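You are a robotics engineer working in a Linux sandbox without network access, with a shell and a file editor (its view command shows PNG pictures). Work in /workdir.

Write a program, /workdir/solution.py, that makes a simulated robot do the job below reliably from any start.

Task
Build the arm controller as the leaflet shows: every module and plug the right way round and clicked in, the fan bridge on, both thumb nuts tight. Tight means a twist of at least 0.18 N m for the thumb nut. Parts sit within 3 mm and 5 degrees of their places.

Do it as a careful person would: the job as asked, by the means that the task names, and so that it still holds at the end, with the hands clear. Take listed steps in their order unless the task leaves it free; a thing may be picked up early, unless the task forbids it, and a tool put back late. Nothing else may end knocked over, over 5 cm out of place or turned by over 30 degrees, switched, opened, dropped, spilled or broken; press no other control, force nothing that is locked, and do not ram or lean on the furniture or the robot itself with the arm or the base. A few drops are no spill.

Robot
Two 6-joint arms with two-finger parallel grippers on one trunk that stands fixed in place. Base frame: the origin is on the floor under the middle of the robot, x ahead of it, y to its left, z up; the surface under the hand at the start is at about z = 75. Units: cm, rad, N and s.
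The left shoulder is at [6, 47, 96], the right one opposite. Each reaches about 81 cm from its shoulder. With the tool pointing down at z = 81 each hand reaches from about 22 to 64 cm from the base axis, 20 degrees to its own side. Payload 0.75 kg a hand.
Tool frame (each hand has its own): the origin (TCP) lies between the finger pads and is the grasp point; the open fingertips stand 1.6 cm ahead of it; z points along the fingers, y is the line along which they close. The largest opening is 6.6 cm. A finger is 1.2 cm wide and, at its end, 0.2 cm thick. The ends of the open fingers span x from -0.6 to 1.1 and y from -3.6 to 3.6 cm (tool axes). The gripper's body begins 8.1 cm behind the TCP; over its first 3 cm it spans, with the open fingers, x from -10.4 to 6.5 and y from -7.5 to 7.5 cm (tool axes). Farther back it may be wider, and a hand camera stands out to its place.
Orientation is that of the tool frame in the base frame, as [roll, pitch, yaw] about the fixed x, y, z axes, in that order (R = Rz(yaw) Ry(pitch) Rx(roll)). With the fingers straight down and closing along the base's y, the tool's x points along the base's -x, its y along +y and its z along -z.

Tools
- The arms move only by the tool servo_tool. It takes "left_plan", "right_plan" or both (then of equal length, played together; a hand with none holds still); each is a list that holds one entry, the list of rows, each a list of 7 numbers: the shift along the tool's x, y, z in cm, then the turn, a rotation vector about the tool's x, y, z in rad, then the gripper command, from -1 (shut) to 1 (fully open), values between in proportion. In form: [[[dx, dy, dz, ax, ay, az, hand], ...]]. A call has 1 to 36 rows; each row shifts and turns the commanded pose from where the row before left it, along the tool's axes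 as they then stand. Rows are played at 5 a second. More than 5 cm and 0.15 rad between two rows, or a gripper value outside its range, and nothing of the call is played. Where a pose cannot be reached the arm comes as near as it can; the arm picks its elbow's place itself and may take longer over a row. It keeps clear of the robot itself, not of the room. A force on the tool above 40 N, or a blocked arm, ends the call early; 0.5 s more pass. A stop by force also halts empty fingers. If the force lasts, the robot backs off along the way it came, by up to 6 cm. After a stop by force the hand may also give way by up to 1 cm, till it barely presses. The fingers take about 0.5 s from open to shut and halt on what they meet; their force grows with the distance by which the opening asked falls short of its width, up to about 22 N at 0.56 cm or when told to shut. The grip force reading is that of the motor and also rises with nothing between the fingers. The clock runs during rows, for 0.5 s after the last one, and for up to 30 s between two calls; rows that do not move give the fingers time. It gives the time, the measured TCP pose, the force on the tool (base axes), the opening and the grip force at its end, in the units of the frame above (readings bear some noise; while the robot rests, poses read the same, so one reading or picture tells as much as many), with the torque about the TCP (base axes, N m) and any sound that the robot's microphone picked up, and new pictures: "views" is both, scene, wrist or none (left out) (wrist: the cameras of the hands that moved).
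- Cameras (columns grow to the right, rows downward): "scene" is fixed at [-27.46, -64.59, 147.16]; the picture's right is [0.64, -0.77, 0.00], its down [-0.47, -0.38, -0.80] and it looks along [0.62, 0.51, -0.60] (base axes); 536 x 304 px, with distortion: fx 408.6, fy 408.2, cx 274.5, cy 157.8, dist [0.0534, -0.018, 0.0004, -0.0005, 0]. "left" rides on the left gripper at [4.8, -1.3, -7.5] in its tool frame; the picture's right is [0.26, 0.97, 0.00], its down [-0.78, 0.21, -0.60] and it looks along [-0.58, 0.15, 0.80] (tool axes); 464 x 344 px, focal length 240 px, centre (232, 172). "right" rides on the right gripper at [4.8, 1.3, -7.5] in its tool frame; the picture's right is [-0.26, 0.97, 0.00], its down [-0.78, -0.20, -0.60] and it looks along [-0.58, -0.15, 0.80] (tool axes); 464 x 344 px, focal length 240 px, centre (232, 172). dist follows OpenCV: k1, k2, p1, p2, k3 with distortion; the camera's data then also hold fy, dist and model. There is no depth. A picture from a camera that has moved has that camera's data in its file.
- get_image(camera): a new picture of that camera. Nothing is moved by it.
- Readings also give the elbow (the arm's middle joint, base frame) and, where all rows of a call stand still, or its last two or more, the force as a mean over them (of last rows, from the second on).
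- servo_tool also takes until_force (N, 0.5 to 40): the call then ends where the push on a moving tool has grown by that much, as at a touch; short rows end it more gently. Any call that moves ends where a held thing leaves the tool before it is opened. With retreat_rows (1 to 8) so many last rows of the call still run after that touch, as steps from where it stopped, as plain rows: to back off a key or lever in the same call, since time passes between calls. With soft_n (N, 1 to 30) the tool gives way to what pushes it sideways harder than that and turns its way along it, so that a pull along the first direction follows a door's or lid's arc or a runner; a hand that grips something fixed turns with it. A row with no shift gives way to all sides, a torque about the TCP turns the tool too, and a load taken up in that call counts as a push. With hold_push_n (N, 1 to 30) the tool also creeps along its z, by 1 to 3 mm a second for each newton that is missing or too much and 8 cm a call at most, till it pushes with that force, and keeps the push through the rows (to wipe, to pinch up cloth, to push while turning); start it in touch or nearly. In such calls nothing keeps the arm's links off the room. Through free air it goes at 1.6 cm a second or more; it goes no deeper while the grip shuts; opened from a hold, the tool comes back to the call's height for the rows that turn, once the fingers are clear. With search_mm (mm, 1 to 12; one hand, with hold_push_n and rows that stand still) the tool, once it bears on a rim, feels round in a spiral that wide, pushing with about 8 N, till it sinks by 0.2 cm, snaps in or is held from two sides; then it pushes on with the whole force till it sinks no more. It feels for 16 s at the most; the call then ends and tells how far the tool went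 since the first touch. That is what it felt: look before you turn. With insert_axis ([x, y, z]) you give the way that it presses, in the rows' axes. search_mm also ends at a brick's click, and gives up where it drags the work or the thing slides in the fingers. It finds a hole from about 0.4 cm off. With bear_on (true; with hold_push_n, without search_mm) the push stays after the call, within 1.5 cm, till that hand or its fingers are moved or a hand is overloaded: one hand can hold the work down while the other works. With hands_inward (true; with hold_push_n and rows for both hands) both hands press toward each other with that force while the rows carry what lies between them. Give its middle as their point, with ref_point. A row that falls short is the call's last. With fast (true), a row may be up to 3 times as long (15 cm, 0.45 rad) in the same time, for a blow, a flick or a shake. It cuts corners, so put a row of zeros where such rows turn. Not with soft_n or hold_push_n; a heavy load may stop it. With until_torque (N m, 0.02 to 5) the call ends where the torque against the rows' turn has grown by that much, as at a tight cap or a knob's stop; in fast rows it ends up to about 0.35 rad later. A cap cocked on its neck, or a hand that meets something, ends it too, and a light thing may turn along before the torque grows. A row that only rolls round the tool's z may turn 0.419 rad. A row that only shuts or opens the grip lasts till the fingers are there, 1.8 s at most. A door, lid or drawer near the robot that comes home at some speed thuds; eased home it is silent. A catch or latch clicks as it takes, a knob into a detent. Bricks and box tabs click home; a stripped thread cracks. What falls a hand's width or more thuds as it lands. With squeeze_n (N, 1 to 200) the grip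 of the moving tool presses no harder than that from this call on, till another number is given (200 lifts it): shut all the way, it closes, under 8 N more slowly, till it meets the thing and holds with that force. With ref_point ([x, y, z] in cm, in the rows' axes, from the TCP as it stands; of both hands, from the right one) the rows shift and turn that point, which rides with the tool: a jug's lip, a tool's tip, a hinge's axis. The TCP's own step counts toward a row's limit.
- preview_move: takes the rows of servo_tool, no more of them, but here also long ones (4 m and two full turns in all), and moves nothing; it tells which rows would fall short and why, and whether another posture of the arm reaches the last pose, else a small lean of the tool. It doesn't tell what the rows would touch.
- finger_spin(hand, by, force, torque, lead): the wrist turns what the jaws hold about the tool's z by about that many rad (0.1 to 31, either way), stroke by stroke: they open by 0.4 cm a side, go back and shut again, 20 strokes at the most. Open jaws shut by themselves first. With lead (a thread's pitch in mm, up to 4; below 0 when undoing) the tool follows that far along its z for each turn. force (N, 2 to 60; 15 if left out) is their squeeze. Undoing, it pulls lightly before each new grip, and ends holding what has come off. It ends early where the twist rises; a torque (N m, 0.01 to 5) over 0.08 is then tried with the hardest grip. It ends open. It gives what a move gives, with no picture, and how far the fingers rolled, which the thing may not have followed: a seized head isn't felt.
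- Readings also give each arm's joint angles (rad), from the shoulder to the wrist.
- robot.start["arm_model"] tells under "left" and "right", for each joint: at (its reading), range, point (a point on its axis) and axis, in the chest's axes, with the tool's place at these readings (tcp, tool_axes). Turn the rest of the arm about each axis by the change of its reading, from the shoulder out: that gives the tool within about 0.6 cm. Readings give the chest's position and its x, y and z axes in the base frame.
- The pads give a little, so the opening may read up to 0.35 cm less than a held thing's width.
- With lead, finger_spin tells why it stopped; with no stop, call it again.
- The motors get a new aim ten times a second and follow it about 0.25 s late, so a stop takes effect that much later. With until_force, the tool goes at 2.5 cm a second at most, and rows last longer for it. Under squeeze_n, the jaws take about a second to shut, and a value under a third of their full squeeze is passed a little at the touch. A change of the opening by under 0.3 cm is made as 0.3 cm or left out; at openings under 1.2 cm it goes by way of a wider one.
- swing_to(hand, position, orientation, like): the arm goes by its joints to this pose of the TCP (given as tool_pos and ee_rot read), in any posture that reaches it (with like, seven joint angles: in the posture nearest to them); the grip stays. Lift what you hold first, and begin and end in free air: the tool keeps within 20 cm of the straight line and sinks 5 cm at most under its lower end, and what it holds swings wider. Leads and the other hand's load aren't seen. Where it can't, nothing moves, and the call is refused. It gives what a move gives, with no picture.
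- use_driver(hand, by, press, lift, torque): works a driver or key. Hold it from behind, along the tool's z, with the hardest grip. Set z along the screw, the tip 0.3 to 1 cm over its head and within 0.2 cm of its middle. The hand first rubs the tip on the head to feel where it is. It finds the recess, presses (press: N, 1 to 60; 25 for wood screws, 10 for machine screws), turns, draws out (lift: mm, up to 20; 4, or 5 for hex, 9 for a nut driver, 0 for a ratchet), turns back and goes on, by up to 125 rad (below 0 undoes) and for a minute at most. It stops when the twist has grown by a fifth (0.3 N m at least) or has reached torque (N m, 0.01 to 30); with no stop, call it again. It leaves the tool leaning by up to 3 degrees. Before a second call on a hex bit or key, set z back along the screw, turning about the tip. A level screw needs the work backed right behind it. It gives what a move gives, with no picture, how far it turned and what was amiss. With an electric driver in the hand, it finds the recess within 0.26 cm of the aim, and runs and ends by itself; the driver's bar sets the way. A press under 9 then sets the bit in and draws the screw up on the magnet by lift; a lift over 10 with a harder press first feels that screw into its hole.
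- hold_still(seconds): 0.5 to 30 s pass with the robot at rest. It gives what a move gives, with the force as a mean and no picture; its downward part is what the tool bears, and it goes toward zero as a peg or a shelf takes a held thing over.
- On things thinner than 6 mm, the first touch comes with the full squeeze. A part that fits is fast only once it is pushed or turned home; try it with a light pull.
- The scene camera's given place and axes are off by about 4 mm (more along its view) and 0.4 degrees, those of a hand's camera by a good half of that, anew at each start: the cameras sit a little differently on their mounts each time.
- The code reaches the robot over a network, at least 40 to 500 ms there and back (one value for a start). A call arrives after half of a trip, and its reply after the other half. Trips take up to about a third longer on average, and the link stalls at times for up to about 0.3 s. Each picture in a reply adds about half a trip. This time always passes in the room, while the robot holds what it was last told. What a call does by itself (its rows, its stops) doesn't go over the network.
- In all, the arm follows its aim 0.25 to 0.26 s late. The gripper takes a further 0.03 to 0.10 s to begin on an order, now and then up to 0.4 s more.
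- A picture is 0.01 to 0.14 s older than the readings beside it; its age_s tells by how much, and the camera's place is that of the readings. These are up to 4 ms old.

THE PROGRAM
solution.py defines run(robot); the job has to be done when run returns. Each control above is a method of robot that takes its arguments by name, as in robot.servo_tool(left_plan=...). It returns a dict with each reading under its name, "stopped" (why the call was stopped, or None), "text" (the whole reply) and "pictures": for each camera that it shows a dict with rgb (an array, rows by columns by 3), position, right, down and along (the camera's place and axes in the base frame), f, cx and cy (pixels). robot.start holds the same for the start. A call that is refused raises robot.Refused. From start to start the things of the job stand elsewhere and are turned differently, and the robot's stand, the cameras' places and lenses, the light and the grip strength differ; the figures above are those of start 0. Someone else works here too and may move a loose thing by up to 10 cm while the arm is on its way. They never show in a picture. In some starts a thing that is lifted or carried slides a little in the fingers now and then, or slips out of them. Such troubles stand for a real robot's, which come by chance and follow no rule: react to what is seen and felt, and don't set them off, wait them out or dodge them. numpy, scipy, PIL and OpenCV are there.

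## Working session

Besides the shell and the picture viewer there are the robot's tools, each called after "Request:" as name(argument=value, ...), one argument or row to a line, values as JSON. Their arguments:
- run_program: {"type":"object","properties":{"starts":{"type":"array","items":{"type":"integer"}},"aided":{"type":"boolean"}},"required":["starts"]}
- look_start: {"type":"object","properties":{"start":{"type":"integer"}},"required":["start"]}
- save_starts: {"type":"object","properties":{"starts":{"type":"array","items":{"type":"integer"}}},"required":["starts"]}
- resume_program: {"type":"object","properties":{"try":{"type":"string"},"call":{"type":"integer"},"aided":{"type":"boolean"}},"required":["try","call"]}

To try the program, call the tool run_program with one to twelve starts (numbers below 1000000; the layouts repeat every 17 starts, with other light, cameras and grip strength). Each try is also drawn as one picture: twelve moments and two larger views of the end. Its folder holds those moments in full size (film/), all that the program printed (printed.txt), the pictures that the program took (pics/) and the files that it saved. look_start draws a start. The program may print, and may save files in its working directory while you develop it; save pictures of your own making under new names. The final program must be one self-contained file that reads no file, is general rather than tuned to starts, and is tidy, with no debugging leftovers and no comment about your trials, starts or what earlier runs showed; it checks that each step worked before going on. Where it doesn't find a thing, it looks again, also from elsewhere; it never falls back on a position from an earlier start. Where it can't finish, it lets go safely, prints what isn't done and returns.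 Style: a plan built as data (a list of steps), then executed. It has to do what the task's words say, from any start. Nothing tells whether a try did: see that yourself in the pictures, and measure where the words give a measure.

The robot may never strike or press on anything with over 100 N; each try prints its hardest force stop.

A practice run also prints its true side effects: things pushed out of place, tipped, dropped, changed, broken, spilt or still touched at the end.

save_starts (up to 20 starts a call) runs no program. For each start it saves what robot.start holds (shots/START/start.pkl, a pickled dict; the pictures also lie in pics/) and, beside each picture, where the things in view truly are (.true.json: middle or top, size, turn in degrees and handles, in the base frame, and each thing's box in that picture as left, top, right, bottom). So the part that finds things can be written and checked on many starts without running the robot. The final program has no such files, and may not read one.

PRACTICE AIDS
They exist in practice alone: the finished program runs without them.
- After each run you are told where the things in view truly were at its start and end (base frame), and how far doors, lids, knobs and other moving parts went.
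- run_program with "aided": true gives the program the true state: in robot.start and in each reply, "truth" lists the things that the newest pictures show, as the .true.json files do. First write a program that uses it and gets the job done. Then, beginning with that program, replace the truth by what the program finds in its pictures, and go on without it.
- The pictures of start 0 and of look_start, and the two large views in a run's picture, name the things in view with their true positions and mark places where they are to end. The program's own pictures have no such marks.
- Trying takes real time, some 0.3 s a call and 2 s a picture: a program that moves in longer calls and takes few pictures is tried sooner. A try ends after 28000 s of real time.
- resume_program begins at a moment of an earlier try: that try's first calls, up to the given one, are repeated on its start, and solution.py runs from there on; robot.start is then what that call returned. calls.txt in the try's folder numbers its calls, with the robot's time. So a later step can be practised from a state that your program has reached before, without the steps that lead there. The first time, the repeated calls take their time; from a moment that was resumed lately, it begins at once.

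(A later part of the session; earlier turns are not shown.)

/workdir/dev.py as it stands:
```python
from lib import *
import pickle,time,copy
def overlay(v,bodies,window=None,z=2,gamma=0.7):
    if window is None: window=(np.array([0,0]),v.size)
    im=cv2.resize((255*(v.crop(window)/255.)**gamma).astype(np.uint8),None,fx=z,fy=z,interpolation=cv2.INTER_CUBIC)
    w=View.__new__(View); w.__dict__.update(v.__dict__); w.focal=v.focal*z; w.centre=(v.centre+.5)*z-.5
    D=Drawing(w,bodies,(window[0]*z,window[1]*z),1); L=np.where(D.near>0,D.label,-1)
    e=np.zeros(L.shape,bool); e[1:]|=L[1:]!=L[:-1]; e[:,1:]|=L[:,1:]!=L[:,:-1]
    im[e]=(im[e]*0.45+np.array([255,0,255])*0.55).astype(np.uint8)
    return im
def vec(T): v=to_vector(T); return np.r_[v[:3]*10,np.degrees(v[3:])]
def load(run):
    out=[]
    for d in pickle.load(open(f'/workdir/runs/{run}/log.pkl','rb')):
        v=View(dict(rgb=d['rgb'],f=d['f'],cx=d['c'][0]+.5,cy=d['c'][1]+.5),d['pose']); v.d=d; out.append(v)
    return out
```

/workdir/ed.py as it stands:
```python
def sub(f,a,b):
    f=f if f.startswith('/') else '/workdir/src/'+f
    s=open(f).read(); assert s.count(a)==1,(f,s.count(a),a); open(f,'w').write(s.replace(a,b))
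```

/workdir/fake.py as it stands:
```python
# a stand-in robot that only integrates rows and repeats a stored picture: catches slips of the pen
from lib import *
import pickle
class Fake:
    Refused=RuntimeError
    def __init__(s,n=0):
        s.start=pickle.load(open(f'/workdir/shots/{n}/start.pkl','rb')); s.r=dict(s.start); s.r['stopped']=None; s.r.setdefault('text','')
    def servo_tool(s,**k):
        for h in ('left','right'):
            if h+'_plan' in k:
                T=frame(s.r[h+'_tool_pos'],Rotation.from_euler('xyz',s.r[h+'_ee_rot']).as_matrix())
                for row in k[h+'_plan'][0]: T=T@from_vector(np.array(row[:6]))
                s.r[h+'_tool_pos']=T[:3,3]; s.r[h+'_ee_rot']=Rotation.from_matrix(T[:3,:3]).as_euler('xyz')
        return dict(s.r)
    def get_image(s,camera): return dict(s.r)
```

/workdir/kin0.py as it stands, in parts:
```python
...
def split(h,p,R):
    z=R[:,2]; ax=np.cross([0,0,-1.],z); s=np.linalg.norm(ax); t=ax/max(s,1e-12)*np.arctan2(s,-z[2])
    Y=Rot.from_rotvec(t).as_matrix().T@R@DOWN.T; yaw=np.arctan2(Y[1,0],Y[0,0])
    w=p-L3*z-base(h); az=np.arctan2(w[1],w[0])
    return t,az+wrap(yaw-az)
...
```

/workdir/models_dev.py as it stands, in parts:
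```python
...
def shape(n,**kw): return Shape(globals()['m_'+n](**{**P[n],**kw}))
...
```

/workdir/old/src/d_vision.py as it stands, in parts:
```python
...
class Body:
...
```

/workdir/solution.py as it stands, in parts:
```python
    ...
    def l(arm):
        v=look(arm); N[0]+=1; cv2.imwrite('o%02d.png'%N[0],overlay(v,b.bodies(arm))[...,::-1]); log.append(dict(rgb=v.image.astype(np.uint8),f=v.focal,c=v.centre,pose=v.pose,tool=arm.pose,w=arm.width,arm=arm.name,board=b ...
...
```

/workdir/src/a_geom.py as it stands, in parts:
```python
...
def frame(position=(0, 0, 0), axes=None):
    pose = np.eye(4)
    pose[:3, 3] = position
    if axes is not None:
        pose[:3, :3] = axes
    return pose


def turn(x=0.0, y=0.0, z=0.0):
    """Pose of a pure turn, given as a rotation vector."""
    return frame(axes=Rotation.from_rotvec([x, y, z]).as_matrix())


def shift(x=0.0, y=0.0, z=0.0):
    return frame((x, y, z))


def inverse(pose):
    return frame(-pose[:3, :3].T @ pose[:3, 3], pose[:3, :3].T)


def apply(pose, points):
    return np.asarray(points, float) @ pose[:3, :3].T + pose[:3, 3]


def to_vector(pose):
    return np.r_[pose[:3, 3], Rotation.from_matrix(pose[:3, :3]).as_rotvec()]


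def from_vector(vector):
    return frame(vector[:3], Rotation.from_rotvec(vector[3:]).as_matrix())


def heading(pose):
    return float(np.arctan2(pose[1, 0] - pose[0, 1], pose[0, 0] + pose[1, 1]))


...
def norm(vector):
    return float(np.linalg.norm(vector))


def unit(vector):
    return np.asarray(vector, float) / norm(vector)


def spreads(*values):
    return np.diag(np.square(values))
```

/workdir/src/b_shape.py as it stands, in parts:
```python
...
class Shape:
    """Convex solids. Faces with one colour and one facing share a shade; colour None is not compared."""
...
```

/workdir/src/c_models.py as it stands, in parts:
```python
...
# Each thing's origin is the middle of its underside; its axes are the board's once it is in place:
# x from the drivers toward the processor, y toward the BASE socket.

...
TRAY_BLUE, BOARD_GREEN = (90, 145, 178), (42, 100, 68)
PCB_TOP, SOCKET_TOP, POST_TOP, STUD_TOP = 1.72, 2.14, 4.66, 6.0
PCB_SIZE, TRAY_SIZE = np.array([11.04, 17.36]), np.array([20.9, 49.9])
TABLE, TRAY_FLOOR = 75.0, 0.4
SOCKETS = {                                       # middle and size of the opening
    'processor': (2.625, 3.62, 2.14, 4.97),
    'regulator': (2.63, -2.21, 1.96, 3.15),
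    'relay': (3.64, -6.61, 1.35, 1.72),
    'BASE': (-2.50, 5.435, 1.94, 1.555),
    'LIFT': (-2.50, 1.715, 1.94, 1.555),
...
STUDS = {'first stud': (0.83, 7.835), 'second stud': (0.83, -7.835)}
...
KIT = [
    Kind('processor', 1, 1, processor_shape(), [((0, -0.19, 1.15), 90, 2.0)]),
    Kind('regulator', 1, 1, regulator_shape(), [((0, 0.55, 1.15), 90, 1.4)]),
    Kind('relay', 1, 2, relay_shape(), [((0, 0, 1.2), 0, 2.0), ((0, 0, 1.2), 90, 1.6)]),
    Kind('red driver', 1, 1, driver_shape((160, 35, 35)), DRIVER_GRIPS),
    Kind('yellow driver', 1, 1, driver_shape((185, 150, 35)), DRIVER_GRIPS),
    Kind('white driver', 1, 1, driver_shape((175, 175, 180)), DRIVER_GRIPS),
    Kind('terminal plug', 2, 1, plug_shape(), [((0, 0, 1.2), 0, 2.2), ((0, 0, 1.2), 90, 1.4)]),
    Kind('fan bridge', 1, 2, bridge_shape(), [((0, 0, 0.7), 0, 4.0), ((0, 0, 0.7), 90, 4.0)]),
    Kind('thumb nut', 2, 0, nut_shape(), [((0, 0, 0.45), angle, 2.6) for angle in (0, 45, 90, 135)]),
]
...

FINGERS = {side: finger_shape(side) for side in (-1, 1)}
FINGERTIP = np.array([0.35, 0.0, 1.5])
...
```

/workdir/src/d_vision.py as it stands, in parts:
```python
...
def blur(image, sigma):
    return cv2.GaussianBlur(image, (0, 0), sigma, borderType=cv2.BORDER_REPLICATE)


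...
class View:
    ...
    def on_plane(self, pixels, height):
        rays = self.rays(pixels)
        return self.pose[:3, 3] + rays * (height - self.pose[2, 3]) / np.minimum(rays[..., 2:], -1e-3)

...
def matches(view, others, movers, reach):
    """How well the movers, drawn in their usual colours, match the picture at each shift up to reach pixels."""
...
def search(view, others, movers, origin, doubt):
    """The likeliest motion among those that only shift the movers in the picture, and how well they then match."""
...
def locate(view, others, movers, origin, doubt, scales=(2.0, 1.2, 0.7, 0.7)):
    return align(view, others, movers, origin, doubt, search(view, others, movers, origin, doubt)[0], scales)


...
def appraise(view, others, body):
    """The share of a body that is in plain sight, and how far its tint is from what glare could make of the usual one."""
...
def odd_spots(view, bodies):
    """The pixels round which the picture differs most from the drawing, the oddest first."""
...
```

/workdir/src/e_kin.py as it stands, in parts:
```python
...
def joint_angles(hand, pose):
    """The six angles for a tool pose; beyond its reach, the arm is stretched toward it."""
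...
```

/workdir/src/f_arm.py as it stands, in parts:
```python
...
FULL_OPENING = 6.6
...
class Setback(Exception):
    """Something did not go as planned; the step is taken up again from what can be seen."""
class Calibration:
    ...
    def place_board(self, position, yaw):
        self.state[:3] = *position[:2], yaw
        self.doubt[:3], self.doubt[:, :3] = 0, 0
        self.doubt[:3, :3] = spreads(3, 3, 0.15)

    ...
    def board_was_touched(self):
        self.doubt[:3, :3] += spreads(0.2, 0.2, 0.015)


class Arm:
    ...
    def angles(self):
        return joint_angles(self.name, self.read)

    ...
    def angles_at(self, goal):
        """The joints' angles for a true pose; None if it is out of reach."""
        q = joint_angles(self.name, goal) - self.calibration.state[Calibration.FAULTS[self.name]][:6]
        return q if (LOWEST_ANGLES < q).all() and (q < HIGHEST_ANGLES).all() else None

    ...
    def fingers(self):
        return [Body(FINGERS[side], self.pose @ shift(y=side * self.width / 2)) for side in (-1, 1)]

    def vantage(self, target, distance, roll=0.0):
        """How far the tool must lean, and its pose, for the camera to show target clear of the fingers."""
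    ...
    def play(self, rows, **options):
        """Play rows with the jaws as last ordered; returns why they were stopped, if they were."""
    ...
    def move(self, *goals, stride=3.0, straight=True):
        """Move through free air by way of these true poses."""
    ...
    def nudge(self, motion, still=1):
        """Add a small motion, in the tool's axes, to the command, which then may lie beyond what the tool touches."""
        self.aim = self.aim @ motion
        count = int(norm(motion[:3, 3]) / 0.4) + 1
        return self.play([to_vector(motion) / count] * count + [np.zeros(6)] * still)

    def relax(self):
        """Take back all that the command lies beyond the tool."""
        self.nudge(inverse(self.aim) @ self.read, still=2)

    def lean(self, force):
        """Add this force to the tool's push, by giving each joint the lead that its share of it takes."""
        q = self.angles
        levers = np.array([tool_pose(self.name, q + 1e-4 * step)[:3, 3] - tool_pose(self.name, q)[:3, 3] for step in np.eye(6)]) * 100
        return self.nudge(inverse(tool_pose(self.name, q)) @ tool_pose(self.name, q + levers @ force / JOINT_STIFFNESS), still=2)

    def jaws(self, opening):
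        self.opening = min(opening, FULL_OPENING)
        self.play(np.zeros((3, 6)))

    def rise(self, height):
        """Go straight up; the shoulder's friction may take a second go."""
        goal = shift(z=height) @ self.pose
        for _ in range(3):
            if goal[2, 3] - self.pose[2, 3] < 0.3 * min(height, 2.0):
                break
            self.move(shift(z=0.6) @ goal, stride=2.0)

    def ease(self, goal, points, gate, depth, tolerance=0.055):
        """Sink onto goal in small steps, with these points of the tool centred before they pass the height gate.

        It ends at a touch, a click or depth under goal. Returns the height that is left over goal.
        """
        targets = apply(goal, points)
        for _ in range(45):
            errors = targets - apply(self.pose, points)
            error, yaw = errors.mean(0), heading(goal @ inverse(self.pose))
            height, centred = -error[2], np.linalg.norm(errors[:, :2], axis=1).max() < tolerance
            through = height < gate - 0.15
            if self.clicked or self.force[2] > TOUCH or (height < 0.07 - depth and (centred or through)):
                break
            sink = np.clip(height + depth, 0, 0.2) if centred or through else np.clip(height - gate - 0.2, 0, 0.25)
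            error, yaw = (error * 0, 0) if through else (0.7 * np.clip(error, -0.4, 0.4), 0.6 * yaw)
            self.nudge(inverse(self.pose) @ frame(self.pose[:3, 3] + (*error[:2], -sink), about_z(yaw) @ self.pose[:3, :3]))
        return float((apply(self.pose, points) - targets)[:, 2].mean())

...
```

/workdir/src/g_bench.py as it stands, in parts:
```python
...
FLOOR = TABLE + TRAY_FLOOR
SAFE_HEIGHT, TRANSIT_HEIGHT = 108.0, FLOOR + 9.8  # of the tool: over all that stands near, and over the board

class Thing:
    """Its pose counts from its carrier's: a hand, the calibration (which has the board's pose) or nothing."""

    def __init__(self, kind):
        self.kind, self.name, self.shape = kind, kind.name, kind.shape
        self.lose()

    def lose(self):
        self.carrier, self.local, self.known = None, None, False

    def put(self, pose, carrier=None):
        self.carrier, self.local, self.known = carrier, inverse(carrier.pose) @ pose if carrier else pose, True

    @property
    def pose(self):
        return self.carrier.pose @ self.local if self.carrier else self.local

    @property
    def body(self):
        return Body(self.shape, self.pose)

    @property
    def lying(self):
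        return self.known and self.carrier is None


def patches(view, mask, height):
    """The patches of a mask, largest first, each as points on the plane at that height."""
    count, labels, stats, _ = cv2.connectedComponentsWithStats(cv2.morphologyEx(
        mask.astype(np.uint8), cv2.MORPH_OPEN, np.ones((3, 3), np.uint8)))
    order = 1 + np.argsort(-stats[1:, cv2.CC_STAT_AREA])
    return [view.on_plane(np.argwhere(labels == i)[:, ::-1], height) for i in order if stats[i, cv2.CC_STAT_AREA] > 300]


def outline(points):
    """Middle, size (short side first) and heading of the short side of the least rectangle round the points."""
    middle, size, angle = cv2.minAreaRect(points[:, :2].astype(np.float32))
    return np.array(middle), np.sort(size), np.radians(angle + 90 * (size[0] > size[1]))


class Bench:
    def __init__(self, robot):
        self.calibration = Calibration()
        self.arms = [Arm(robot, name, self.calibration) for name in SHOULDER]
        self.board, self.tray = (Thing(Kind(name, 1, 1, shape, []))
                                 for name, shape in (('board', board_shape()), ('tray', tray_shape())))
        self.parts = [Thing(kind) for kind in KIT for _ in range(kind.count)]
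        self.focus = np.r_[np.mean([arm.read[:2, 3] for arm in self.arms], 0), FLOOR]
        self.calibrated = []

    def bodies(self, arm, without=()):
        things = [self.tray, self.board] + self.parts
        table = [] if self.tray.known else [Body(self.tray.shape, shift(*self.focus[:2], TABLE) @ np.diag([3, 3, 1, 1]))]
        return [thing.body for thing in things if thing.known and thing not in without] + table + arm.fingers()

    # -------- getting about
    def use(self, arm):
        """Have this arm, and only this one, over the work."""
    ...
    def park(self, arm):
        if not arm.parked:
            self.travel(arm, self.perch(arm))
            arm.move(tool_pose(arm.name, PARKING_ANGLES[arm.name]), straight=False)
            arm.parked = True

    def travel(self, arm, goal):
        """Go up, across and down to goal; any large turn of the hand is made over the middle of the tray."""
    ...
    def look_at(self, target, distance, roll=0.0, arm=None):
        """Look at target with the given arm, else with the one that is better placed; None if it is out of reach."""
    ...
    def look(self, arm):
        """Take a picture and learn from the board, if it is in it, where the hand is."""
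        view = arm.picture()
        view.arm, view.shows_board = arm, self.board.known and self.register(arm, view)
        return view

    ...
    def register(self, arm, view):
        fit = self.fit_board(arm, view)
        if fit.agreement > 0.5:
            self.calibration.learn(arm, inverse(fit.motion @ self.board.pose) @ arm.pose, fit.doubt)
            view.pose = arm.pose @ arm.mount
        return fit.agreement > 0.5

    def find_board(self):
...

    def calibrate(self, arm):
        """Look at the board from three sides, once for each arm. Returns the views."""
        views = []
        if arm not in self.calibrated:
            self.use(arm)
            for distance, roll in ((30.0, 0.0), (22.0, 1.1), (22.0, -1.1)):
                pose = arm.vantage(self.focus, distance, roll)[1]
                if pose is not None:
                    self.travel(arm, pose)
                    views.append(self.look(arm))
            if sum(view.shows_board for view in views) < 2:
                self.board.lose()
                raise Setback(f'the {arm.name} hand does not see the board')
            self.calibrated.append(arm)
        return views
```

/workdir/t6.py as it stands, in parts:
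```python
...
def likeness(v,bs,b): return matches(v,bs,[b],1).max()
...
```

```bash
cd /workdir; python3 - <<'E'
from ed import sub
s=open('src/g_bench.py').read()
i=s.index('    def calibrate(self, arm):')
s=s[:i]+'''    def calibrate(self, arm):
        """Look at the board from three sides, once for each arm."""
        if arm in self.calibrated:
            return
        self.use(arm)
        seen = 0
        for distance, roll in ((30.0, 0.0), (22.0, 1.1), (22.0, -1.1)):
            pose = arm.vantage(self.focus, distance, roll)[1]
            if pose is not None:
                self.travel(arm, pose)
                seen += self.look(arm).shows_board
        if seen < 2:
            self.board.lose()
            raise Setback(f'the {arm.name} hand does not see the board')
        self.calibrated.append(arm)

    def find_tray(self):
        """Gather the tray's blue from views round the board till it has the tray's size."""
        views, blue_points = [], []
        for distance, roll in ((30.0, 0.0), (36.0, 0.5), (36.0, -0.5)):
            for y in (0, 17, -17):
                view = self.look_at(apply(self.board.pose, (0, y, 0)), distance, roll)
                if view:
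                    views.append(view)
                    red, green, blue = blur(view.image, 1.5).transpose(2, 0, 1)
                    for points in patches(view, (blue > 1.3 * red) & (green > 1.17 * red) & (blue > 1.06 * green) & (blue > 60), FLOOR):
                        distances = np.linalg.norm(points - self.focus, axis=1)
                        blue_points += [points] * bool(distances.min() < 16 and distances.max() < 40)
            middle, size, yaw = outline(np.vstack(blue_points + [self.focus]))
            if np.abs(size - TRAY_SIZE).max() < 3.5:
                self.tray.put(shift(*middle, TABLE) @ turn(z=yaw))
                return views
        raise Setback('the tray is not to be made out')

    # -------- the loose parts

    def judge(self, view, others, body, doubt):
        """Fit a part's model to the picture; the score is above 0.6 for a good likeness."""
        origin = body.pose @ shift(*body.shape.middle)
        fit = locate(view, others, [body], origin, doubt, (1.5, 1.0, 0.7, 0.7))
        body = Body(body.shape, fit.motion @ body.pose)
        share, off_tint = appraise(view, others, body)
        score = (matches(view, others, [body], 1).max() + fit.agreement) / 2 - max(0.0, off_tint - 0.1)
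        return Sighting(score, share, body.pose)

    def follow(self, view, part, least_share=0.7):
        """Correct a lying part's pose if the view should show it; lose the part if it is not there."""
        others, sight = self.bodies(view.arm, [part]), part.pose[:3, 3] - view.pose[:3, 3]
        if norm(sight) < 38 and unit(sight)[2] < -0.6 and appraise(view, others, part.body)[0] > least_share:
            seen = self.judge(view, others, part.body, LYING_DOUBT)
            if seen.score > 0.42:
                part.put(seen.pose)
            else:
                part.lose()

    def ground(self, point):
        """The height of what is under a point."""
        on_tray = (np.abs(apply(inverse(self.tray.pose), point)[:2]) < TRAY_SIZE / 2).all()
        return FLOOR if on_tray else TABLE

    def identify(self, view, place):
        """The kind of part that best explains what is seen at a place, and the sighting."""
        others, best = self.bodies(view.arm), (None, Sighting(0.0, 0.0, None))
        for kind in KIT:
            start = shift(*place) @ turn(z=heading(self.board.pose))
            share, off_tint = appraise(view, others, Body(kind.shape, start))
            if share < 0.4 or off_tint > 0.55:
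                continue
            steps = 4 * int(np.ceil(1.75 * kind.shape.radius))
            yaws = np.arange(steps // kind.symmetry if kind.symmetry else 1) * 2 * np.pi / steps
            trials = [(*search(view, others, [Body(kind.shape, pose)], pose, spreads(0.4, 0.4, 0, 0, 0, 0)), pose)
                      for pose in (start @ turn(z=yaw) for yaw in yaws)]
            motion, _, pose = max(trials, key=lambda trial: trial[1])
            seen = self.judge(view, others, Body(kind.shape, pose @ from_vector(motion)), spreads(0.2, 0.2, 0.02, 0.002, 0.002, 0.2))
            if seen.share > 0.65 and seen.score > best[1].score:
                best = kind, seen
        return best

    def take_stock(self, view):
        """Follow the lying parts, and seek the missing ones in the spots of the picture that nothing explains."""
        for part in self.parts:
            if part.lying:
                self.follow(view, part)
        for pixel in odd_spots(view, self.bodies(view.arm)):
            missing = [part for part in self.parts if not part.known]
            if not missing:
                break
            place = view.on_plane(pixel, FLOOR + 1.2)
            place[2] = self.ground(place)
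            outside = np.abs(apply(inverse(self.tray.pose), place)[:2]) - TRAY_SIZE / 2
            taken = any(gap(place[None], part) < 0.3 for part in self.parts + [self.board] if part.known and part.carrier is not view.arm)
            if outside.max() < self.search_margin and not taken:
                kind, seen = self.identify(view, place)
                part = next((part for part in missing if part.kind is kind), None)
                if part and seen.score > 0.62:
                    part.put(seen.pose)

    def find_parts(self, wanted):
        """Look over the tray, and then beside it, from one place after another till these parts are known."""
        vantages = [(x, y, distance, roll, margin)
                    for x, distance, roll, margin in ((0, 30, 0, 0), (5, 26, 0.5, 0), (-5, 26, -0.5, 10), (0, 30, -1.0, 10), (0, 30, 1.0, 10))
                    for y in (0, 16, -16)]
        for x, y, distance, roll, self.search_margin in vantages:
            if all(part.known for part in wanted):
                break
            view = self.look_at(apply(self.tray.pose, (x, y, TRAY_FLOOR)), distance, roll)
            if view:
                self.take_stock(view)
        self.search_margin = 0

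    def survey(self, wanted):
        """See to it that the board, the tray and these parts are known."""
        if not self.board.known:
            self.find_board()
        if not self.tray.known:
            for view in self.find_tray():
                self.take_stock(view)
        self.find_parts(wanted)
'''
open('src/g_bench.py','w').write(s)
f='g_bench.py'
sub(f,"        self.calibrated = []\n","        self.calibrated, self.search_margin = [], 0\n")
sub(f,'''

class Thing:''','''LYING_DOUBT = spreads(0.35, 0.35, 0.05, 0.003, 0.003, 0.12)
Sighting = namedtuple('Sighting', 'score share pose')


class Thing:''')
sub(f,'''def patches(view''','''def gap(points, thing):
    """How near these points come to a thing when they are lowered from above."""
    local, (low, high) = apply(inverse(thing.pose), points)[:, None], thing.shape.boxes.transpose(1, 0, 2)
    beyond = np.maximum(np.maximum((low - local) * (1, 1, 0), local - high), 0)
    return float(np.sqrt((beyond ** 2).sum(2).min()))


def patches(view''')
sub(f,'''        things = [self.tray, self.board] + self.parts
        table = [] if self.tray.known else [Body(self.tray.shape, shift(*self.focus[:2], TABLE) @ np.diag([3, 3, 1, 1]))]
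        return [thing.body for thing in things if thing.known and thing not in without] + table + arm.fingers()
''','''        things = [self.tray, self.board] + self.parts
        floor = [] if self.tray.known else [Body(BARE_FLOOR, shift(*self.focus))]
        return [thing.body for thing in things if thing.known and thing not in without] + floor + arm.fingers()
''')
sub(f,"        return fit.agreement > 0.5\n","        return fit.agreement > 0.55\n")
sub(f,"        if fit.agreement > 0.5:\n","        if fit.agreement > 0.55:\n")
sub('c_models.py',"FINGERS = {","BARE_FLOOR = Shape([box(TRAY_BLUE, 0, 0, 100, 100, -0.01, 0)])\nFINGERS = {")
sub('f_arm.py','''    def ease(self''','''    def approach(self, goal):
        for _ in range(3):
            self.move(goal, stride=1.0)
            if norm((self.pose - goal)[:3, 3]) < 0.3:
                break

    def press(self, limit):
        """Lean on what the tool touches, giving way sideways, till it clicks or the push reaches limit."""
        for _ in range(int(limit / 2.5)):
            if self.clicked or self.force[2] >= limit:
                break
            self.lean((*np.clip(0.4 * self.force[:2], -2, 2), -4.0))

    def ease(self''')
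E
cat > src/h_grasp.py <<'E'


# ---------------------------------------------------------------- choosing a hand and a grip

Hold = namedtuple('Hold', 'arm grip width tilt')  # grip is the tool's pose in the part's axes
TILTS = (0.0, 0.12, -0.12, 0.24, -0.24, 0.36, -0.36, 0.47, -0.47)
PICK_PLAY, RELEASE_PLAY = 1.4, 0.8                # how much wider than the part the jaws open
PLATFORM = (19.0, 83.2)                           # front and top of the robot's own deck
BOARD_MARKS = np.array([(x, y, PCB_TOP) for x in np.linspace(-5, 5, 6) for y in np.linspace(-8, 8, 9)])
FERRY_STRAIN = 6.0


def hand_points(opening):
    """Points on the outside of the fingers, the gripper's body and the wrist, in the tool's axes."""
    points = [(x, y, -8.1) for x in (-10.4, -2, 6.5) for y in (-7.5, 0, 7.5)]
    points += [(4.5 * np.cos(angle), 4.5 * np.sin(angle), -HAND) for angle in np.arange(8) * np.pi / 4]
    for side, finger in FINGERS.items():
        shank = np.linspace(finger.points[4:8], finger.points[:4], 20)
        middles = (shank + np.roll(shank, 1, 1)) / 2
        points += list(np.vstack([*shank, *middles, finger.points[8:]]) + (0, side * opening / 2, 0))
    return np.array(points)


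def holds(arms, kind):
    tip = FINGERTIP if kind.symmetry else FINGERTIP * (0, 0, 1)
    return [Hold(arm, shift(*point) @ turn(z=np.radians(angle + flip)) @ POINTING_DOWN @ turn(y=tilt) @ shift(*-tip), width, tilt)
            for arm in arms for point, angle, width in kind.grips for flip in (0, 180) for tilt in TILTS]


def strain(bench, part, hold, pose, play):
    """How awkward it is to hold a part at this pose: by stretch, tilt, crowding and reaching past the tray's ends."""
    tool = pose @ hold.grip
    q = hold.arm.angles_at(tool)
    if q is None:
        return np.inf
    points = apply(tool, hand_points(hold.width + play))
    low = points[points[:, 2] < FLOOR + 8]
    room = min(gap(low, thing) for thing in [bench.tray, bench.board] + bench.parts if thing.known and thing is not part)
    room = min(room, np.linalg.norm(np.maximum(points[:, ::2] - PLATFORM, 0), axis=1).min())
    overhang = np.abs(apply(inverse(bench.tray.pose), points)[:, 1]).max() - TRAY_SIZE[1] / 2 - 0.5
    excesses = np.array([(1.0 - q[2]) / 0.3, abs(hold.tilt) / 0.3, (0.5 - room) / 0.1, overhang])
    return float((np.maximum(excesses, 0) ** 2).sum())


def seat_strain(bench, part, hold, seat):
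    """Strain at a seat on the board, where the camera should see the board and a nut needs room to roll."""
    tool = bench.board.pose @ seat @ hold.grip
    roll = joint_angles(hold.arm.name, tool)[5]
    if not part.kind.symmetry and (hold.tilt or roll > 0.5):
        return np.inf
    x, y, z = apply(inverse(tool @ hold.arm.mount) @ bench.board.pose, BOARD_MARKS).T
    in_sight = ((np.abs(x) < 0.9 * z) & (y > -0.7 * z) & (y < -0.2 * z)).sum()
    return (strain(bench, part, hold, bench.board.pose @ seat, RELEASE_PLAY) + 4 * np.exp(-in_sight / 5)
            + (0 if part.kind.symmetry else 0.2 * (roll + np.pi)))


def free_spots(bench, part):
    """Poses on the tray where a part may be laid down."""
    rim = np.array([(x, y, 0) for x in np.linspace(part.shape.low[0], part.shape.high[0], 4)
                    for y in np.linspace(part.shape.low[1], part.shape.high[1], 12)])
    things = [thing for thing in [bench.board] + bench.parts if thing.known and thing is not part]
    spots = [shift(*apply(bench.tray.pose, (x, y, TRAY_FLOOR))) @ turn(z=heading(bench.board.pose))
             for x in np.arange(-7.5, 7.6, 1.5) for y in np.arange(-22.5, 22.6, 1.5)]
    return [spot for spot in spots
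            if (np.abs(apply(inverse(bench.tray.pose) @ spot, rim)[:, :2]) < TRAY_SIZE / 2 - 1).all()
            and all(gap(apply(spot, rim), thing) > 0.7 for thing in things)]


Route = namedtuple('Route', 'strain part hold seat spot')


def best_route(bench, part, seats):
    """The best way to bring a part to one of these seats: at once, or first to a spot where it is taken anew."""
    options = holds(bench.arms, part.kind)
    picks = np.array([strain(bench, part, hold, part.pose, PICK_PLAY) + hold.arm.parked for hold in options])
    places = np.array([[seat_strain(bench, part, hold, seat) for seat in seats] for hold in options])
    place = places.min(1)
    i = np.argmin(picks + place)
    best = Route(picks[i] + place[i], part, options[i], seats[places[i].argmin()], None)
    if best.strain > picks.min() + place.min() + FERRY_STRAIN:
        firsts, seconds = ([i for i in np.argsort(strains)[:8] if np.isfinite(strains[i])] for strains in (picks, place))
        for spot in free_spots(bench, part):
            onward = FERRY_STRAIN + min(place[i] + strain(bench, part, options[i], spot, PICK_PLAY) for i in seconds)
            if onward + picks.min() < best.strain:
                cost, i = min((onward + picks[i] + strain(bench, part, options[i], spot, RELEASE_PLAY), i) for i in firsts)
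                if cost < best.strain:
                    best = Route(cost, part, options[i], None, spot)
    return best
E
cat > src/i_steps.py <<'E'


# ---------------------------------------------------------------- handling a part

IN_HAND_DOUBT = spreads(0.15, 0.08, 0.08, 0.02, 0.06, 0.03)
SOCKET_DEPTH, NUT_START, NUT_HOME = 0.6, 5.57, 5.04
GRIP_PUSH, FINGERTIP_PUSH = 25.0, 36.0
ROLL_LIMIT, TIGHT_READING = 2.7, 0.26


def offset(pose, other):
    """How far a pose lies from another sideways and upward, and by what angle."""
    way = to_vector(inverse(other) @ pose)
    return norm(way[:2]), way[2], norm(way[3:])


def check_way_round(bench, view, part):
    """Try a lying part's model turned the other ways round, and keep what fits best."""
    if part.kind.symmetry:
        others = bench.bodies(view.arm, [part])
        turns = np.arange(4 // part.kind.symmetry) * np.pi / 2
        part.put(max(bench.judge(view, others, Body(part.shape, part.pose @ turn(z=yaw)), LYING_DOUBT) for yaw in turns).pose)


def pick_up(bench, part, hold):
    arm = hold.arm
    bench.calibrate(arm)
    bench.use(arm)
    arm.opening, planned = min(hold.width + PICK_PLAY, FULL_OPENING), part.pose
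    gate = part.shape.high[2] - apply(hold.grip, FINGERTIP)[2]
    bench.travel(arm, shift(z=gate + 3.0) @ part.pose @ hold.grip)
    for height in (3.0, 0.6):
        arm.approach(shift(z=gate + height) @ part.pose @ hold.grip)
        view = bench.look(arm)
        bench.follow(view, part, 0.25)
        if height > 1:
            if part.known:
                check_way_round(bench, view, part)
            bench.take_stock(view)
        if not part.known or (np.array(offset(part.pose, planned)) > (1.5, 1.0, 0.4)).any():
            raise Setback(f'the {part.name} no longer lies as it did')
    arm.clicked = False
    if arm.ease(part.pose @ hold.grip, [FINGERTIP], gate, 0.0, 0.12) > 0.3:
        raise Setback(f'the fingers do not get down beside the {part.name}')
    astray = to_vector(inverse(part.pose @ hold.grip) @ arm.pose) * (1, 0, 1, 0, 1, 0)
    arm.jaws(0.0)
    if not -0.7 < arm.width - hold.width < 1.0:
        raise Setback(f'the fingers missed the {part.name}')
    part.put(arm.pose @ inverse(hold.grip @ from_vector(astray)), arm)
    arm.load = part


def look_in_hand(bench, arm):
    """Learn where the hand is and how its load sits in it. Returns whether the board was seen."""
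    view, part = bench.look(arm), arm.load
    fit = locate(view, bench.bodies(arm, [part]), [part.body], arm.pose @ shift(*FINGERTIP), IN_HAND_DOUBT)
    part.put(fit.motion @ part.pose, arm)
    return view.shows_board


def let_go(arm, play=RELEASE_PLAY):
    part, arm.load = arm.load, None
    arm.relax()
    if part:
        part.put(part.pose)
    arm.jaws(arm.width + play)


def lay_down(bench, arm, spot):
    part = arm.load
    bench.travel(arm, shift(z=3.0) @ spot @ inverse(part.local))
    look_in_hand(bench, arm)
    arm.approach(shift(z=0.8) @ spot @ inverse(part.local))
    arm.clicked = False
    arm.ease(spot @ inverse(part.local), [part.local[:3, 3]], 0.3, 0.5, 0.2)
    let_go(arm)
    part.put(shift(*part.pose[:2, 3], spot[2, 3]) @ turn(z=heading(part.pose)))
    arm.rise(3.0)


def fetch(bench, name, seats):
    """Get a part of this name into a hand that can bring it to one of the seats. Returns that hand and that seat."""
    parts = [part for part in bench.parts if part.name == name and part.carrier is not bench.calibration]
    for _ in range(3):
        bench.survey(parts)
        routes = [best_route(bench, part, seats) for part in parts if part.known]
        route = min(routes, key=lambda route: route.strain, default=None)
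        if route is None or not np.isfinite(route.strain):
            raise Setback(f'no {name} is to be found within reach')
        pick_up(bench, route.part, route.hold)
        if route.spot is None:
            return route.hold.arm, route.seat
        lay_down(bench, route.hold.arm, route.spot)
    raise Setback(f'no grip brings the {name} to its place')


def enter(bench, arm, seat, gate, marks):
    """Lower the load onto its seat; marks are its points that must be centred before they pass the height gate."""
    part = arm.load

    def goal(height=0.0):
        return shift(z=height) @ bench.board.pose @ seat @ inverse(part.local)

    bench.travel(arm, goal(gate + 2.5))
    for miss in ((0, 0), (0, 0), (0.07, 0), (-0.07, 0), (0, 0.07), (0, -0.07)):
        for height in (2.0, 0.6):
            arm.approach(goal(gate + height))
            if not look_in_hand(bench, arm):
                bench.board.lose()
                raise Setback('the board is not where it was')
            if arm.angles_at(goal()) is None:
                raise Setback(f'the {part.name} has shifted too far in the fingers')
        arm.clicked = False
        height = arm.ease(shift(*miss) @ goal(), apply(part.local, marks), gate, 0.3)
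        bench.calibration.board_was_touched()
        if height < gate - 0.2 or arm.clicked:
            return
        arm.relax()
        arm.rise(1.5)
    raise Setback(f'the {part.name} does not go in')


def inspect(bench, arm, part, seat, doubt):
    """Look at a part on the board and fix it there. Returns its offset from the seat."""
    view = bench.look(arm)
    seen = bench.judge(view, bench.bodies(arm, [part]), Body(part.shape, bench.board.pose @ seat), doubt)
    if seen.score < 0.42:
        part.lose()
        raise Setback(f'the {part.name} is not to be seen in its place')
    part.put(seen.pose, bench.calibration)
    return offset(part.local, seat)


def push_on_top(bench, arm, part):
    """Press a part that stands in its socket with the shut fingertips."""
    grip = inverse(part.pose) @ arm.pose
    point = (*part.kind.grips[0][0][:2], part.shape.high[2])
    goal = part.pose @ frame(point, grip[:3, :3]) @ shift(*-FINGERTIP)
    arm.jaws(0.0)
    arm.approach(shift(z=0.8) @ goal)
    arm.clicked = False
    arm.ease(goal, [FINGERTIP], 0.0, 0.6, 0.1)
    arm.press(FINGERTIP_PUSH)
    arm.relax()
    bench.calibration.board_was_touched()
    arm.rise(2.5)


# ---------------------------------------------------------------- the steps

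def look_over_kit(bench):
    bench.survey(bench.parts)


def plug_in(bench, name, socket):
    x, y, size_x, size_y = SOCKETS[socket]
    arm, seat = fetch(bench, name, [shift(x, y, PCB_TOP)])
    part = arm.load
    enter(bench, arm, seat, SOCKET_DEPTH, [(0, -size_y / 2, 0), (0, size_y / 2, 0)])
    arm.press(GRIP_PUSH)
    let_go(arm)
    arm.rise(3.0)
    doubt = spreads(0.05, 0.05, 0.3, 0.03, 0.03, 0.03)
    aside, up, angle = inspect(bench, arm, part, seat, doubt)
    clicked = arm.clicked
    if not clicked or up > 0.25:
        push_on_top(bench, arm, part)
        clicked |= arm.clicked
        aside, up, angle = inspect(bench, arm, part, seat, doubt)
    if not clicked or aside > 0.25 or up > 0.25 or angle > 0.09:
        part.put(part.pose @ turn(z=np.pi * (part.kind.symmetry == 2)))
        raise Setback(f'the {name} has not clicked home')


def lay_on_studs(bench, name):
    studs = np.array(list(STUDS.values()))
    arm, seat = fetch(bench, name, [shift(*studs.mean(0), POST_TOP)])
    part = arm.load
    enter(bench, arm, seat, STUD_TOP - POST_TOP, np.c_[studs - studs.mean(0), (0, 0)])
    let_go(arm)
    arm.rise(4.0)
    aside, up, angle = inspect(bench, arm, part, seat, spreads(0.15, 0.15, 0.4, 0.03, 0.03, 0.02))
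    if aside > 0.25 or up > 0.3 or angle > 0.05:
        part.put(part.pose)
        raise Setback(f'the {name} does not lie flat on its posts')


def take_nut_anew(bench, arm, nut, stud):
    """Let go, roll the hand back and take the nut on the tool's axis. Returns the nut's height."""
    let_go(arm, 1.2)
    nut.put(shift(*stud, np.clip(apply(inverse(bench.board.pose), nut.pose[:3, 3])[2], NUT_HOME, NUT_START)))
    seat = nut.local
    arm.unroll(-ROLL_LIMIT)
    bench.calibration.board_was_touched()
    inspect(bench, arm, nut, seat, spreads(0.04, 0.04, 0.2, 0.01, 0.01, 0.001))
    goal = nut.pose @ shift(*nut.kind.grips[0][0]) @ turn(z=heading(inverse(nut.pose) @ arm.pose @ POINTING_DOWN))
    goal = goal @ POINTING_DOWN @ shift(z=-FINGERTIP[2])
    arm.centre(goal, (0, 0, FINGERTIP[2]))
    arm.jaws(0.0)
    height = nut.local[2, 3]
    nut.put(nut.pose, arm)
    arm.load = nut
    return height


def screw_on(bench, name, stud):
    seats = [shift(*STUDS[stud], NUT_START) @ turn(z=yaw) for yaw in np.arange(8) * np.pi / 4]
    arm, seat = fetch(bench, name, seats)
    nut = arm.load
    enter(bench, arm, seat, STUD_TOP - NUT_START, [(0, 0, 0)])
    for stroke in range(16):
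        arm.clicked = False
        if stroke < 2:
            arm.press(10.0)
        stopped = arm.roll(ROLL_LIMIT - arm.angles[5], nut.local[:3, 3], until_torque=0.14)
        height = take_nut_anew(bench, arm, nut, STUDS[stud])
        if stopped and height < NUT_HOME + 0.25 and arm.wring(nut.local[:3, 3], TIGHT_READING):
            let_go(arm)
            arm.rise(4.0)
            inspect(bench, arm, nut, shift(*STUDS[stud], NUT_HOME), spreads(0.04, 0.04, 0.2, 0.01, 0.01, 0.001))
            return
    raise Setback(f'the {name} does not come tight')
E
cat > src/j_plan.py <<'E'


# ---------------------------------------------------------------- the job

PLAN = [
    ('looking over the kit', look_over_kit),
    ('the processor', plug_in, 'processor', 'processor'),
    ('the regulator', plug_in, 'regulator', 'regulator'),
    ('the relay', plug_in, 'relay', 'relay'),
    ('the BASE driver', plug_in, 'red driver', 'BASE'),
    ('the LIFT driver', plug_in, 'yellow driver', 'LIFT'),
    ('the GRIP driver', plug_in, 'white driver', 'GRIP'),
    ('the inner terminal plug', plug_in, 'terminal plug', 'inner terminal'),
    ('the outer terminal plug', plug_in, 'terminal plug', 'outer terminal'),
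    ('the fan bridge', lay_on_studs, 'fan bridge'),
    ('the first thumb nut', screw_on, 'thumb nut', 'first stud'),
    ('the second thumb nut', screw_on, 'thumb nut', 'second stud'),
]
ATTEMPTS = 6


def free_hands(bench):
    """Lay down what a hand still holds, and lift the hand clear."""
    for arm in bench.arms:
        part = arm.load
        if part and arm.width < 0.4:
            arm.load = None
            part.lose()
        elif part:
            arm.relax()
            hold = Hold(arm, inverse(part.local), arm.width, 0.0)
            lay_down(bench, arm, min(free_spots(bench, part), key=lambda spot: strain(bench, part, hold, spot, PICK_PLAY)))
        if not arm.parked:
            let_go(arm)
            arm.rise(TRANSIT_HEIGHT - arm.pose[2, 3])


def carry_out(bench, action, arguments):
    for attempt in range(ATTEMPTS):
        try:
            if attempt:
                free_hands(bench)
            action(bench, *arguments)
            return True
        except Setback as setback:
            print(f'setback: {setback}')
    return False


def run(robot):
    bench = Bench(robot)
    to_do = list(PLAN)
    while to_do and carry_out(bench, to_do[0][1], to_do[0][2:]):
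        to_do.pop(0)
    if to_do:
        free_hands(bench)
    for arm in bench.arms:
        bench.park(arm)
    print('not done: ' + ', '.join(step[0] for step in to_do) if to_do else 'the controller is built')
E
python3 - <<'E'
from ed import sub
s=open('src/f_arm.py').read()
s+='''
    def unroll(self, angle):
        """Roll the open hand quickly till its last joint has this angle."""
        way = angle - self.angles[5]
        count = int(abs(way) / 0.4) + 1
        self.play([[0, 0, 0, 0, 0, way / count]] * count + [np.zeros(6)])
        self.aim = self.read

    def centre(self, goal, point):
        """Bring a point of the tool to where goal has it, in small steps."""
        for _ in range(10):
            error = apply(goal, point) - apply(self.pose, point)
            if norm(error[:2]) < 0.06 and abs(error[2]) < 0.15:
                break
            self.nudge(inverse(self.pose) @ shift(*0.7 * np.clip(error, -0.4, 0.4)) @ self.pose)
        self.aim = self.read

    def wring(self, point, reading):
        """Roll on in small steps; returns whether the twist came up to this reading."""
        for _ in range(12):
            self.roll(0.08, point)
            if abs(self.twist) >= reading:
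                return True
        return False
'''
open('src/f_arm.py','w').write(s)
E
cat > hooks.py <<'E'


# ================================================================ development hooks
import pickle as _pk, time as _tm, sys as _sys
np.set_printoptions(precision=2, suppress=True, linewidth=200)
_LOG = open('log.txt', 'w', buffering=1); _V = []; _S = dict(bench=None, calls=0, t=0)
def _p(*a): print(*a, file=_LOG)
def _vec(T): v = to_vector(T); return np.r_[v[:3] * 10, np.degrees(v[3:])].round(1)
def _wrap(owner, name, after=None, before=None):
    f = owner[name] if isinstance(owner, dict) else getattr(owner, name)
    def g(*a, **k):
        s = before(*a, **k) if before else None
        r = f(*a, **k)
        if after: after(r, s, *a, **k)
        return r
    owner.__setitem__(name, g) if isinstance(owner, dict) else setattr(owner, name, g)
def _looked(v, s, b, arm):
    _V.append(dict(rgb=v.image.astype(np.uint8), f=v.focal, c=v.centre, pose=v.pose, tool=arm.pose, w=arm.width, arm=arm.name, board=b.calibration.pose,
                   things=[(t.name, t.pose if t.known else None) for t in [b.tray, b.board] + b.parts]))
    _S['view'] = v
def _refresh(*a, **k):
    b = _S['bench']
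    if _V: _V[-1]['things'] = [(t.name, t.pose if t.known else None) for t in [b.tray, b.board] + b.parts]
def _noted(r, s, arm, reply):
    _S['t'] = reply.get('time_s', 0); _S['calls'] += 1
    x = [l for l in reply['text'].split('\n') if not l.startswith(('left_', 'right_', 'chest', 'time')) and l.strip()]
    if x and reply is not arm.robot.start: _p('      !', _S['calls'], x, 'F', arm.force, 'T', arm.twist)
_G = globals()
_wrap(Bench, '__init__', lambda r, s, b, robot: _S.update(bench=b))
_wrap(Bench, 'look', _looked)
_wrap(Bench, 'fit_board', lambda r, s, b, arm, v: _p('  look %d %s board %.2f' % (len(_V), arm.name, r.agreement), _vec(inverse(arm.pose) @ r.motion @ arm.pose), 'sd', (np.sqrt(np.diag(r.doubt)) * [10, 10, 10, 57, 57, 57]).round(1)[:3]))
_wrap(Bench, 'judge', lambda r, s, b, v, o, body, d: _S.update(score=r.score, share=r.share))
_wrap(Bench, 'follow', lambda r, s, b, v, part, *a: (a or not part.known) and (_p('    follow', part.name, '%.2f %.2f' % (_S.get('score', 0), _S.get('share', 0)), _vec(inverse(s) @ part.pose) if part.known else 'LOST'), _refresh()), lambda b, v, part, *a: part.pose)
_wrap(Bench, 'take_stock', lambda r, s, b, v: ([_p('    found', p.name, _vec(inverse(b.board.pose) @ p.pose)) for p in s if p.known], _refresh()), lambda b, v: [p for p in b.parts if not p.known])
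_wrap(_G, 'check_way_round', lambda r, s, b, v, part: abs(heading(inverse(s) @ part.pose)) > .3 and _p('    TURNED', part.name, _vec(inverse(s) @ part.pose)), lambda b, v, part: part.pose)
_wrap(_G, 'pick_up', lambda r, s, b, part, h: _p('  holds w %.2f' % h.arm.width, _vec(h.grip @ part.local)),
      lambda b, part, h: _p('pick', part.name, h.arm.name, 'yaw %.0f tilt %.2f' % (np.degrees(heading(h.grip @ turn(y=-h.tilt) @ POINTING_DOWN)), h.tilt), 'at', part.pose[:3, 3], 'call', _S['calls']) or _S.update(grip=h.grip))
_wrap(_G, 'best_route', lambda r, s, b, part, seats: _p('  route', part.name, '%.1f' % r.strain, r.hold.arm.name, 'spot' if r.spot is not None else '', '' if r.spot is None else r.spot[:2, 3], '%.1fs' % (_tm.process_time() - s)), lambda *a: _tm.process_time())
_wrap(_G, 'look_in_hand', lambda r, s, b, arm: (_p('    in hand', _vec(_S['grip'] @ arm.load.local)), _refresh()))
_wrap(_G, 'inspect', lambda r, s, b, arm, part, seat, d: (_p('    inspect', part.name, '%.2f %.2f' % (_S['score'], _S['share']), _vec(inverse(seat) @ part.local)), _refresh()))
_wrap(Arm, 'note', _noted)
_wrap(Arm, 'ease', lambda r, s, arm, goal, pts, *a: _p('    ease %d steps, left %.2f' % (_S['calls'] - s, r), ((apply(arm.pose, pts) - apply(goal, pts)).mean(0)[:2] * 10).round(1), 'F', arm.force), lambda *a: _S['calls'])
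_wrap(Arm, 'press', lambda r, s, arm, l: _p('    press %d steps' % (_S['calls'] - s[0]), 'click' if arm.clicked else 'NO CLICK', 'F', arm.force, 'moved', ((arm.pose - s[1])[:3, 3] * 10).round(1)), lambda arm, l: (_S['calls'], arm.pose))
_wrap(Arm, 'roll', lambda r, s, arm, angle, *a, **k: _p('    roll %.2f -> %.2f T %.3f' % (s[0], arm.angles[5], arm.twist), 'F', arm.force, 'w', arm.width, 'moved', ((arm.pose - s[1])[:3, 3] * 10).round(1)), lambda arm, *a, **k: (arm.angles[5], arm.pose))
_wrap(_G, 'carry_out', None, lambda b, action, args: _p('==', action.__name__, args, 't %.0f' % _S['t']))
_print, _run = print, run
def print(*a, **k):
    _print(*a, **k)
    if not k: _print('##', *a, file=_LOG)
def run(robot):
    try: _run(robot)
    finally: _pk.dump(_V, open('log.pkl', 'wb')); _print('cpu %.0f' % _tm.process_time(), 'looks', len(_V))
E
cat > build.py <<'E'
import glob,sys
text=''.join(open(f).read() for f in sorted(glob.glob('/workdir/src/*.py')))
if 'final' not in sys.argv: text+=open('/workdir/hooks.py').read()
for extra in sys.argv[1:]:
    if extra.endswith('.py'): text+=open(extra).read()
compile(text,'solution.py','exec'); open('/workdir/solution.py','w').write(text)
E
cat > t7.py <<'E'
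# planner on the nominal layouts
from dev import *
import fake,sys
REL={'fan bridge':[(10.5,0)],'processor':[(8.8,18)],'regulator':[(9.8,-14)],'relay':[(9.8,-21)],'red driver':[(2.3,13.5)],'yellow driver':[(2.3,20.5)],'white driver':[(-4.2,13.5)],'terminal plug':[(-4.7,-13.5),(-4.7,-20.5)],'thumb nut':[(2.5,-13.5),(2.5,-20.5)]}
for c in eval(sys.argv[1]):
    b=Bench(fake.Fake()); b.calibration.place_board(c,0); b.board.put(b.calibration.pose,b.calibration); B=b.board.pose; b.tray.put(B@shift(2.8,0,-.4)); R={k:list(v) for k,v in REL.items()}
    for p in b.parts: p.put(B@shift(*R[p.name].pop(0)))
    b.arms[1].parked=True; t=time.time(); out=[]
    for step in PLAN[1:]:
        name=step[2]
        seats=[shift(*SOCKETS[step[3]][:2],PCB_TOP)] if step[1] is plug_in else [shift(.83,0,POST_TOP)] if step[1] is lay_on_studs else [shift(*STUDS[step[3]],NUT_START)@turn(z=y) for y in np.arange(8)*np.pi/4]
        for leg in range(3):
            r=min((best_route(b,p,seats) for p in b.parts if p.name==name and p.lying),key=lambda r:r.strain); h=r.hold
            out.append('%s %s%.0f/%.2f %.0f%s'%(name[:5],h.arm.name[0].upper(),np.degrees(heading(h.grip@turn(y=-h.tilt)@POINTING_DOWN)),h.tilt,r.strain,'' if r.spot is None else ' >%s'%(r.spot[:2,3]-c).round()))
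            for a in b.arms: a.parked=a is not h.arm
            if r.spot is None: r.part.put(B@r.seat,b.calibration); break
            r.part.put(r.spot)
    print(c,'%.0fs'%(time.time()-t),'; '.join(out))
E
export OMP_NUM_THREADS=1; python3 t7.py "[(37.7,5),(42.7,10),(32.7,5),(27.7,10)]" & python3 t7.py "[(32.7,20),(32.7,15),(37.7,10),(32.7,10),(42.7,5)]"; wait
```

```text
(37.7, 5) 9s proce L-90/0.00 0; regul R-90/0.12 3; relay R90/0.12 7 >[ -2. -16.]; relay R0/-0.12 1; red d L0/0.00 1; yello L180/0.00 7; white L180/0.00 0; termi R90/0.00 2; termi R90/0.12 2; fan b L180/0.12 2; thumb L0/0.00 inf; thumb R90/0.00 4
(42.7, 10) 17s proce L-90/0.00 0; regul R90/-0.36 17 >[ -2. -12.]; regul L90/0.12 2; relay R90/0.00 16 >[ -2. -12.]; relay L0/-0.24 3; red d L0/0.00 0; yello L180/0.00 7; white L180/0.00 0; termi L-90/-0.12 1; termi L90/0.36 5; fan b L180/0.12 1; thumb R-90/0.12 11 >[ -3. -12.]; thumb L45/0.00 3; thumb R90/0.12 13 >[ -3. -12.]; thumb L45/0.00 5
(32.7, 5) 12s proce L-90/0.00 0; regul R90/-0.12 2; relay R90/0.12 7 >[ -2. -16.]; relay R0/0.00 0; red d L0/0.00 1; yello L180/0.00 7; white L180/0.00 0; termi L-90/-0.12 1; termi R90/0.12 3; fan b L180/0.00 1; thumb R90/0.00 9 >[ -3. -12.]; thumb L45/0.00 3; thumb R90/0.00 4
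(27.7, 10) 7s proce L-90/0.00 0; regul L90/0.12 1; relay L90/0.36 6; red d L0/0.00 0; yello L180/0.00 7; white L180/0.00 0; termi L180/0.00 6; termi R180/0.00 8; fan b L0/0.00 1; thumb L90/0.00 1; thumb R90/0.00 4
(32.7, 20) 3s proce L-90/0.00 0; regul L90/0.00 0; relay L90/0.36 5; red d L0/0.00 0; yello L0/0.00 7; white L180/0.00 0; termi L90/0.00 0; termi L90/0.12 1; fan b L0/0.00 0; thumb L90/0.00 1; thumb L90/0.00 3
(32.7, 15) 16s proce L-90/0.00 0; regul L90/0.12 1; relay L90/0.36 5; red d L0/0.00 0; yello L180/0.00 7; white L180/0.00 0; termi L90/0.00 0; termi L90/0.12 1; fan b L0/0.00 0; thumb L90/0.00 1; thumb L90/0.12 9 >[ -5. -16.]; thumb L0/0.00 1
(37.7, 10) 14s proce L-90/0.00 0; regul L90/0.36 5; relay R90/0.12 9 >[ -2. -12.]; relay L0/-0.12 2; red d L0/0.00 0; yello L180/0.00 7; white L180/0.00 0; termi L90/0.00 0; termi L90/0.24 3; fan b L180/0.00 0; thumb R90/0.00 8 >[ -3. -12.]; thumb L45/0.00 2; thumb R90/0.00 6
(32.7, 10) 8s proce L-90/0.00 0; regul L90/0.24 2; relay R90/0.12 9 >[ -2. -16.]; relay R0/-0.12 1; red d L0/0.00 1; yello L180/0.00 7; white L180/0.00 0; termi L90/0.00 0; termi L90/0.24 2; fan b L0/0.00 0; thumb L90/0.00 1; thumb R90/0.00 4
(42.7, 5) 8s proce L-90/0.00 0; regul R90/-0.36 5; relay R90/0.12 9 >[ -2. -16.]; relay R0/-0.24 2; red d L0/0.00 1; yello L180/0.00 7; white L180/0.00 0; termi R180/0.12 2; termi R90/0.00 3; fan b L180/0.24 4; thumb L0/0.00 inf; thumb R90/0.00 5
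```

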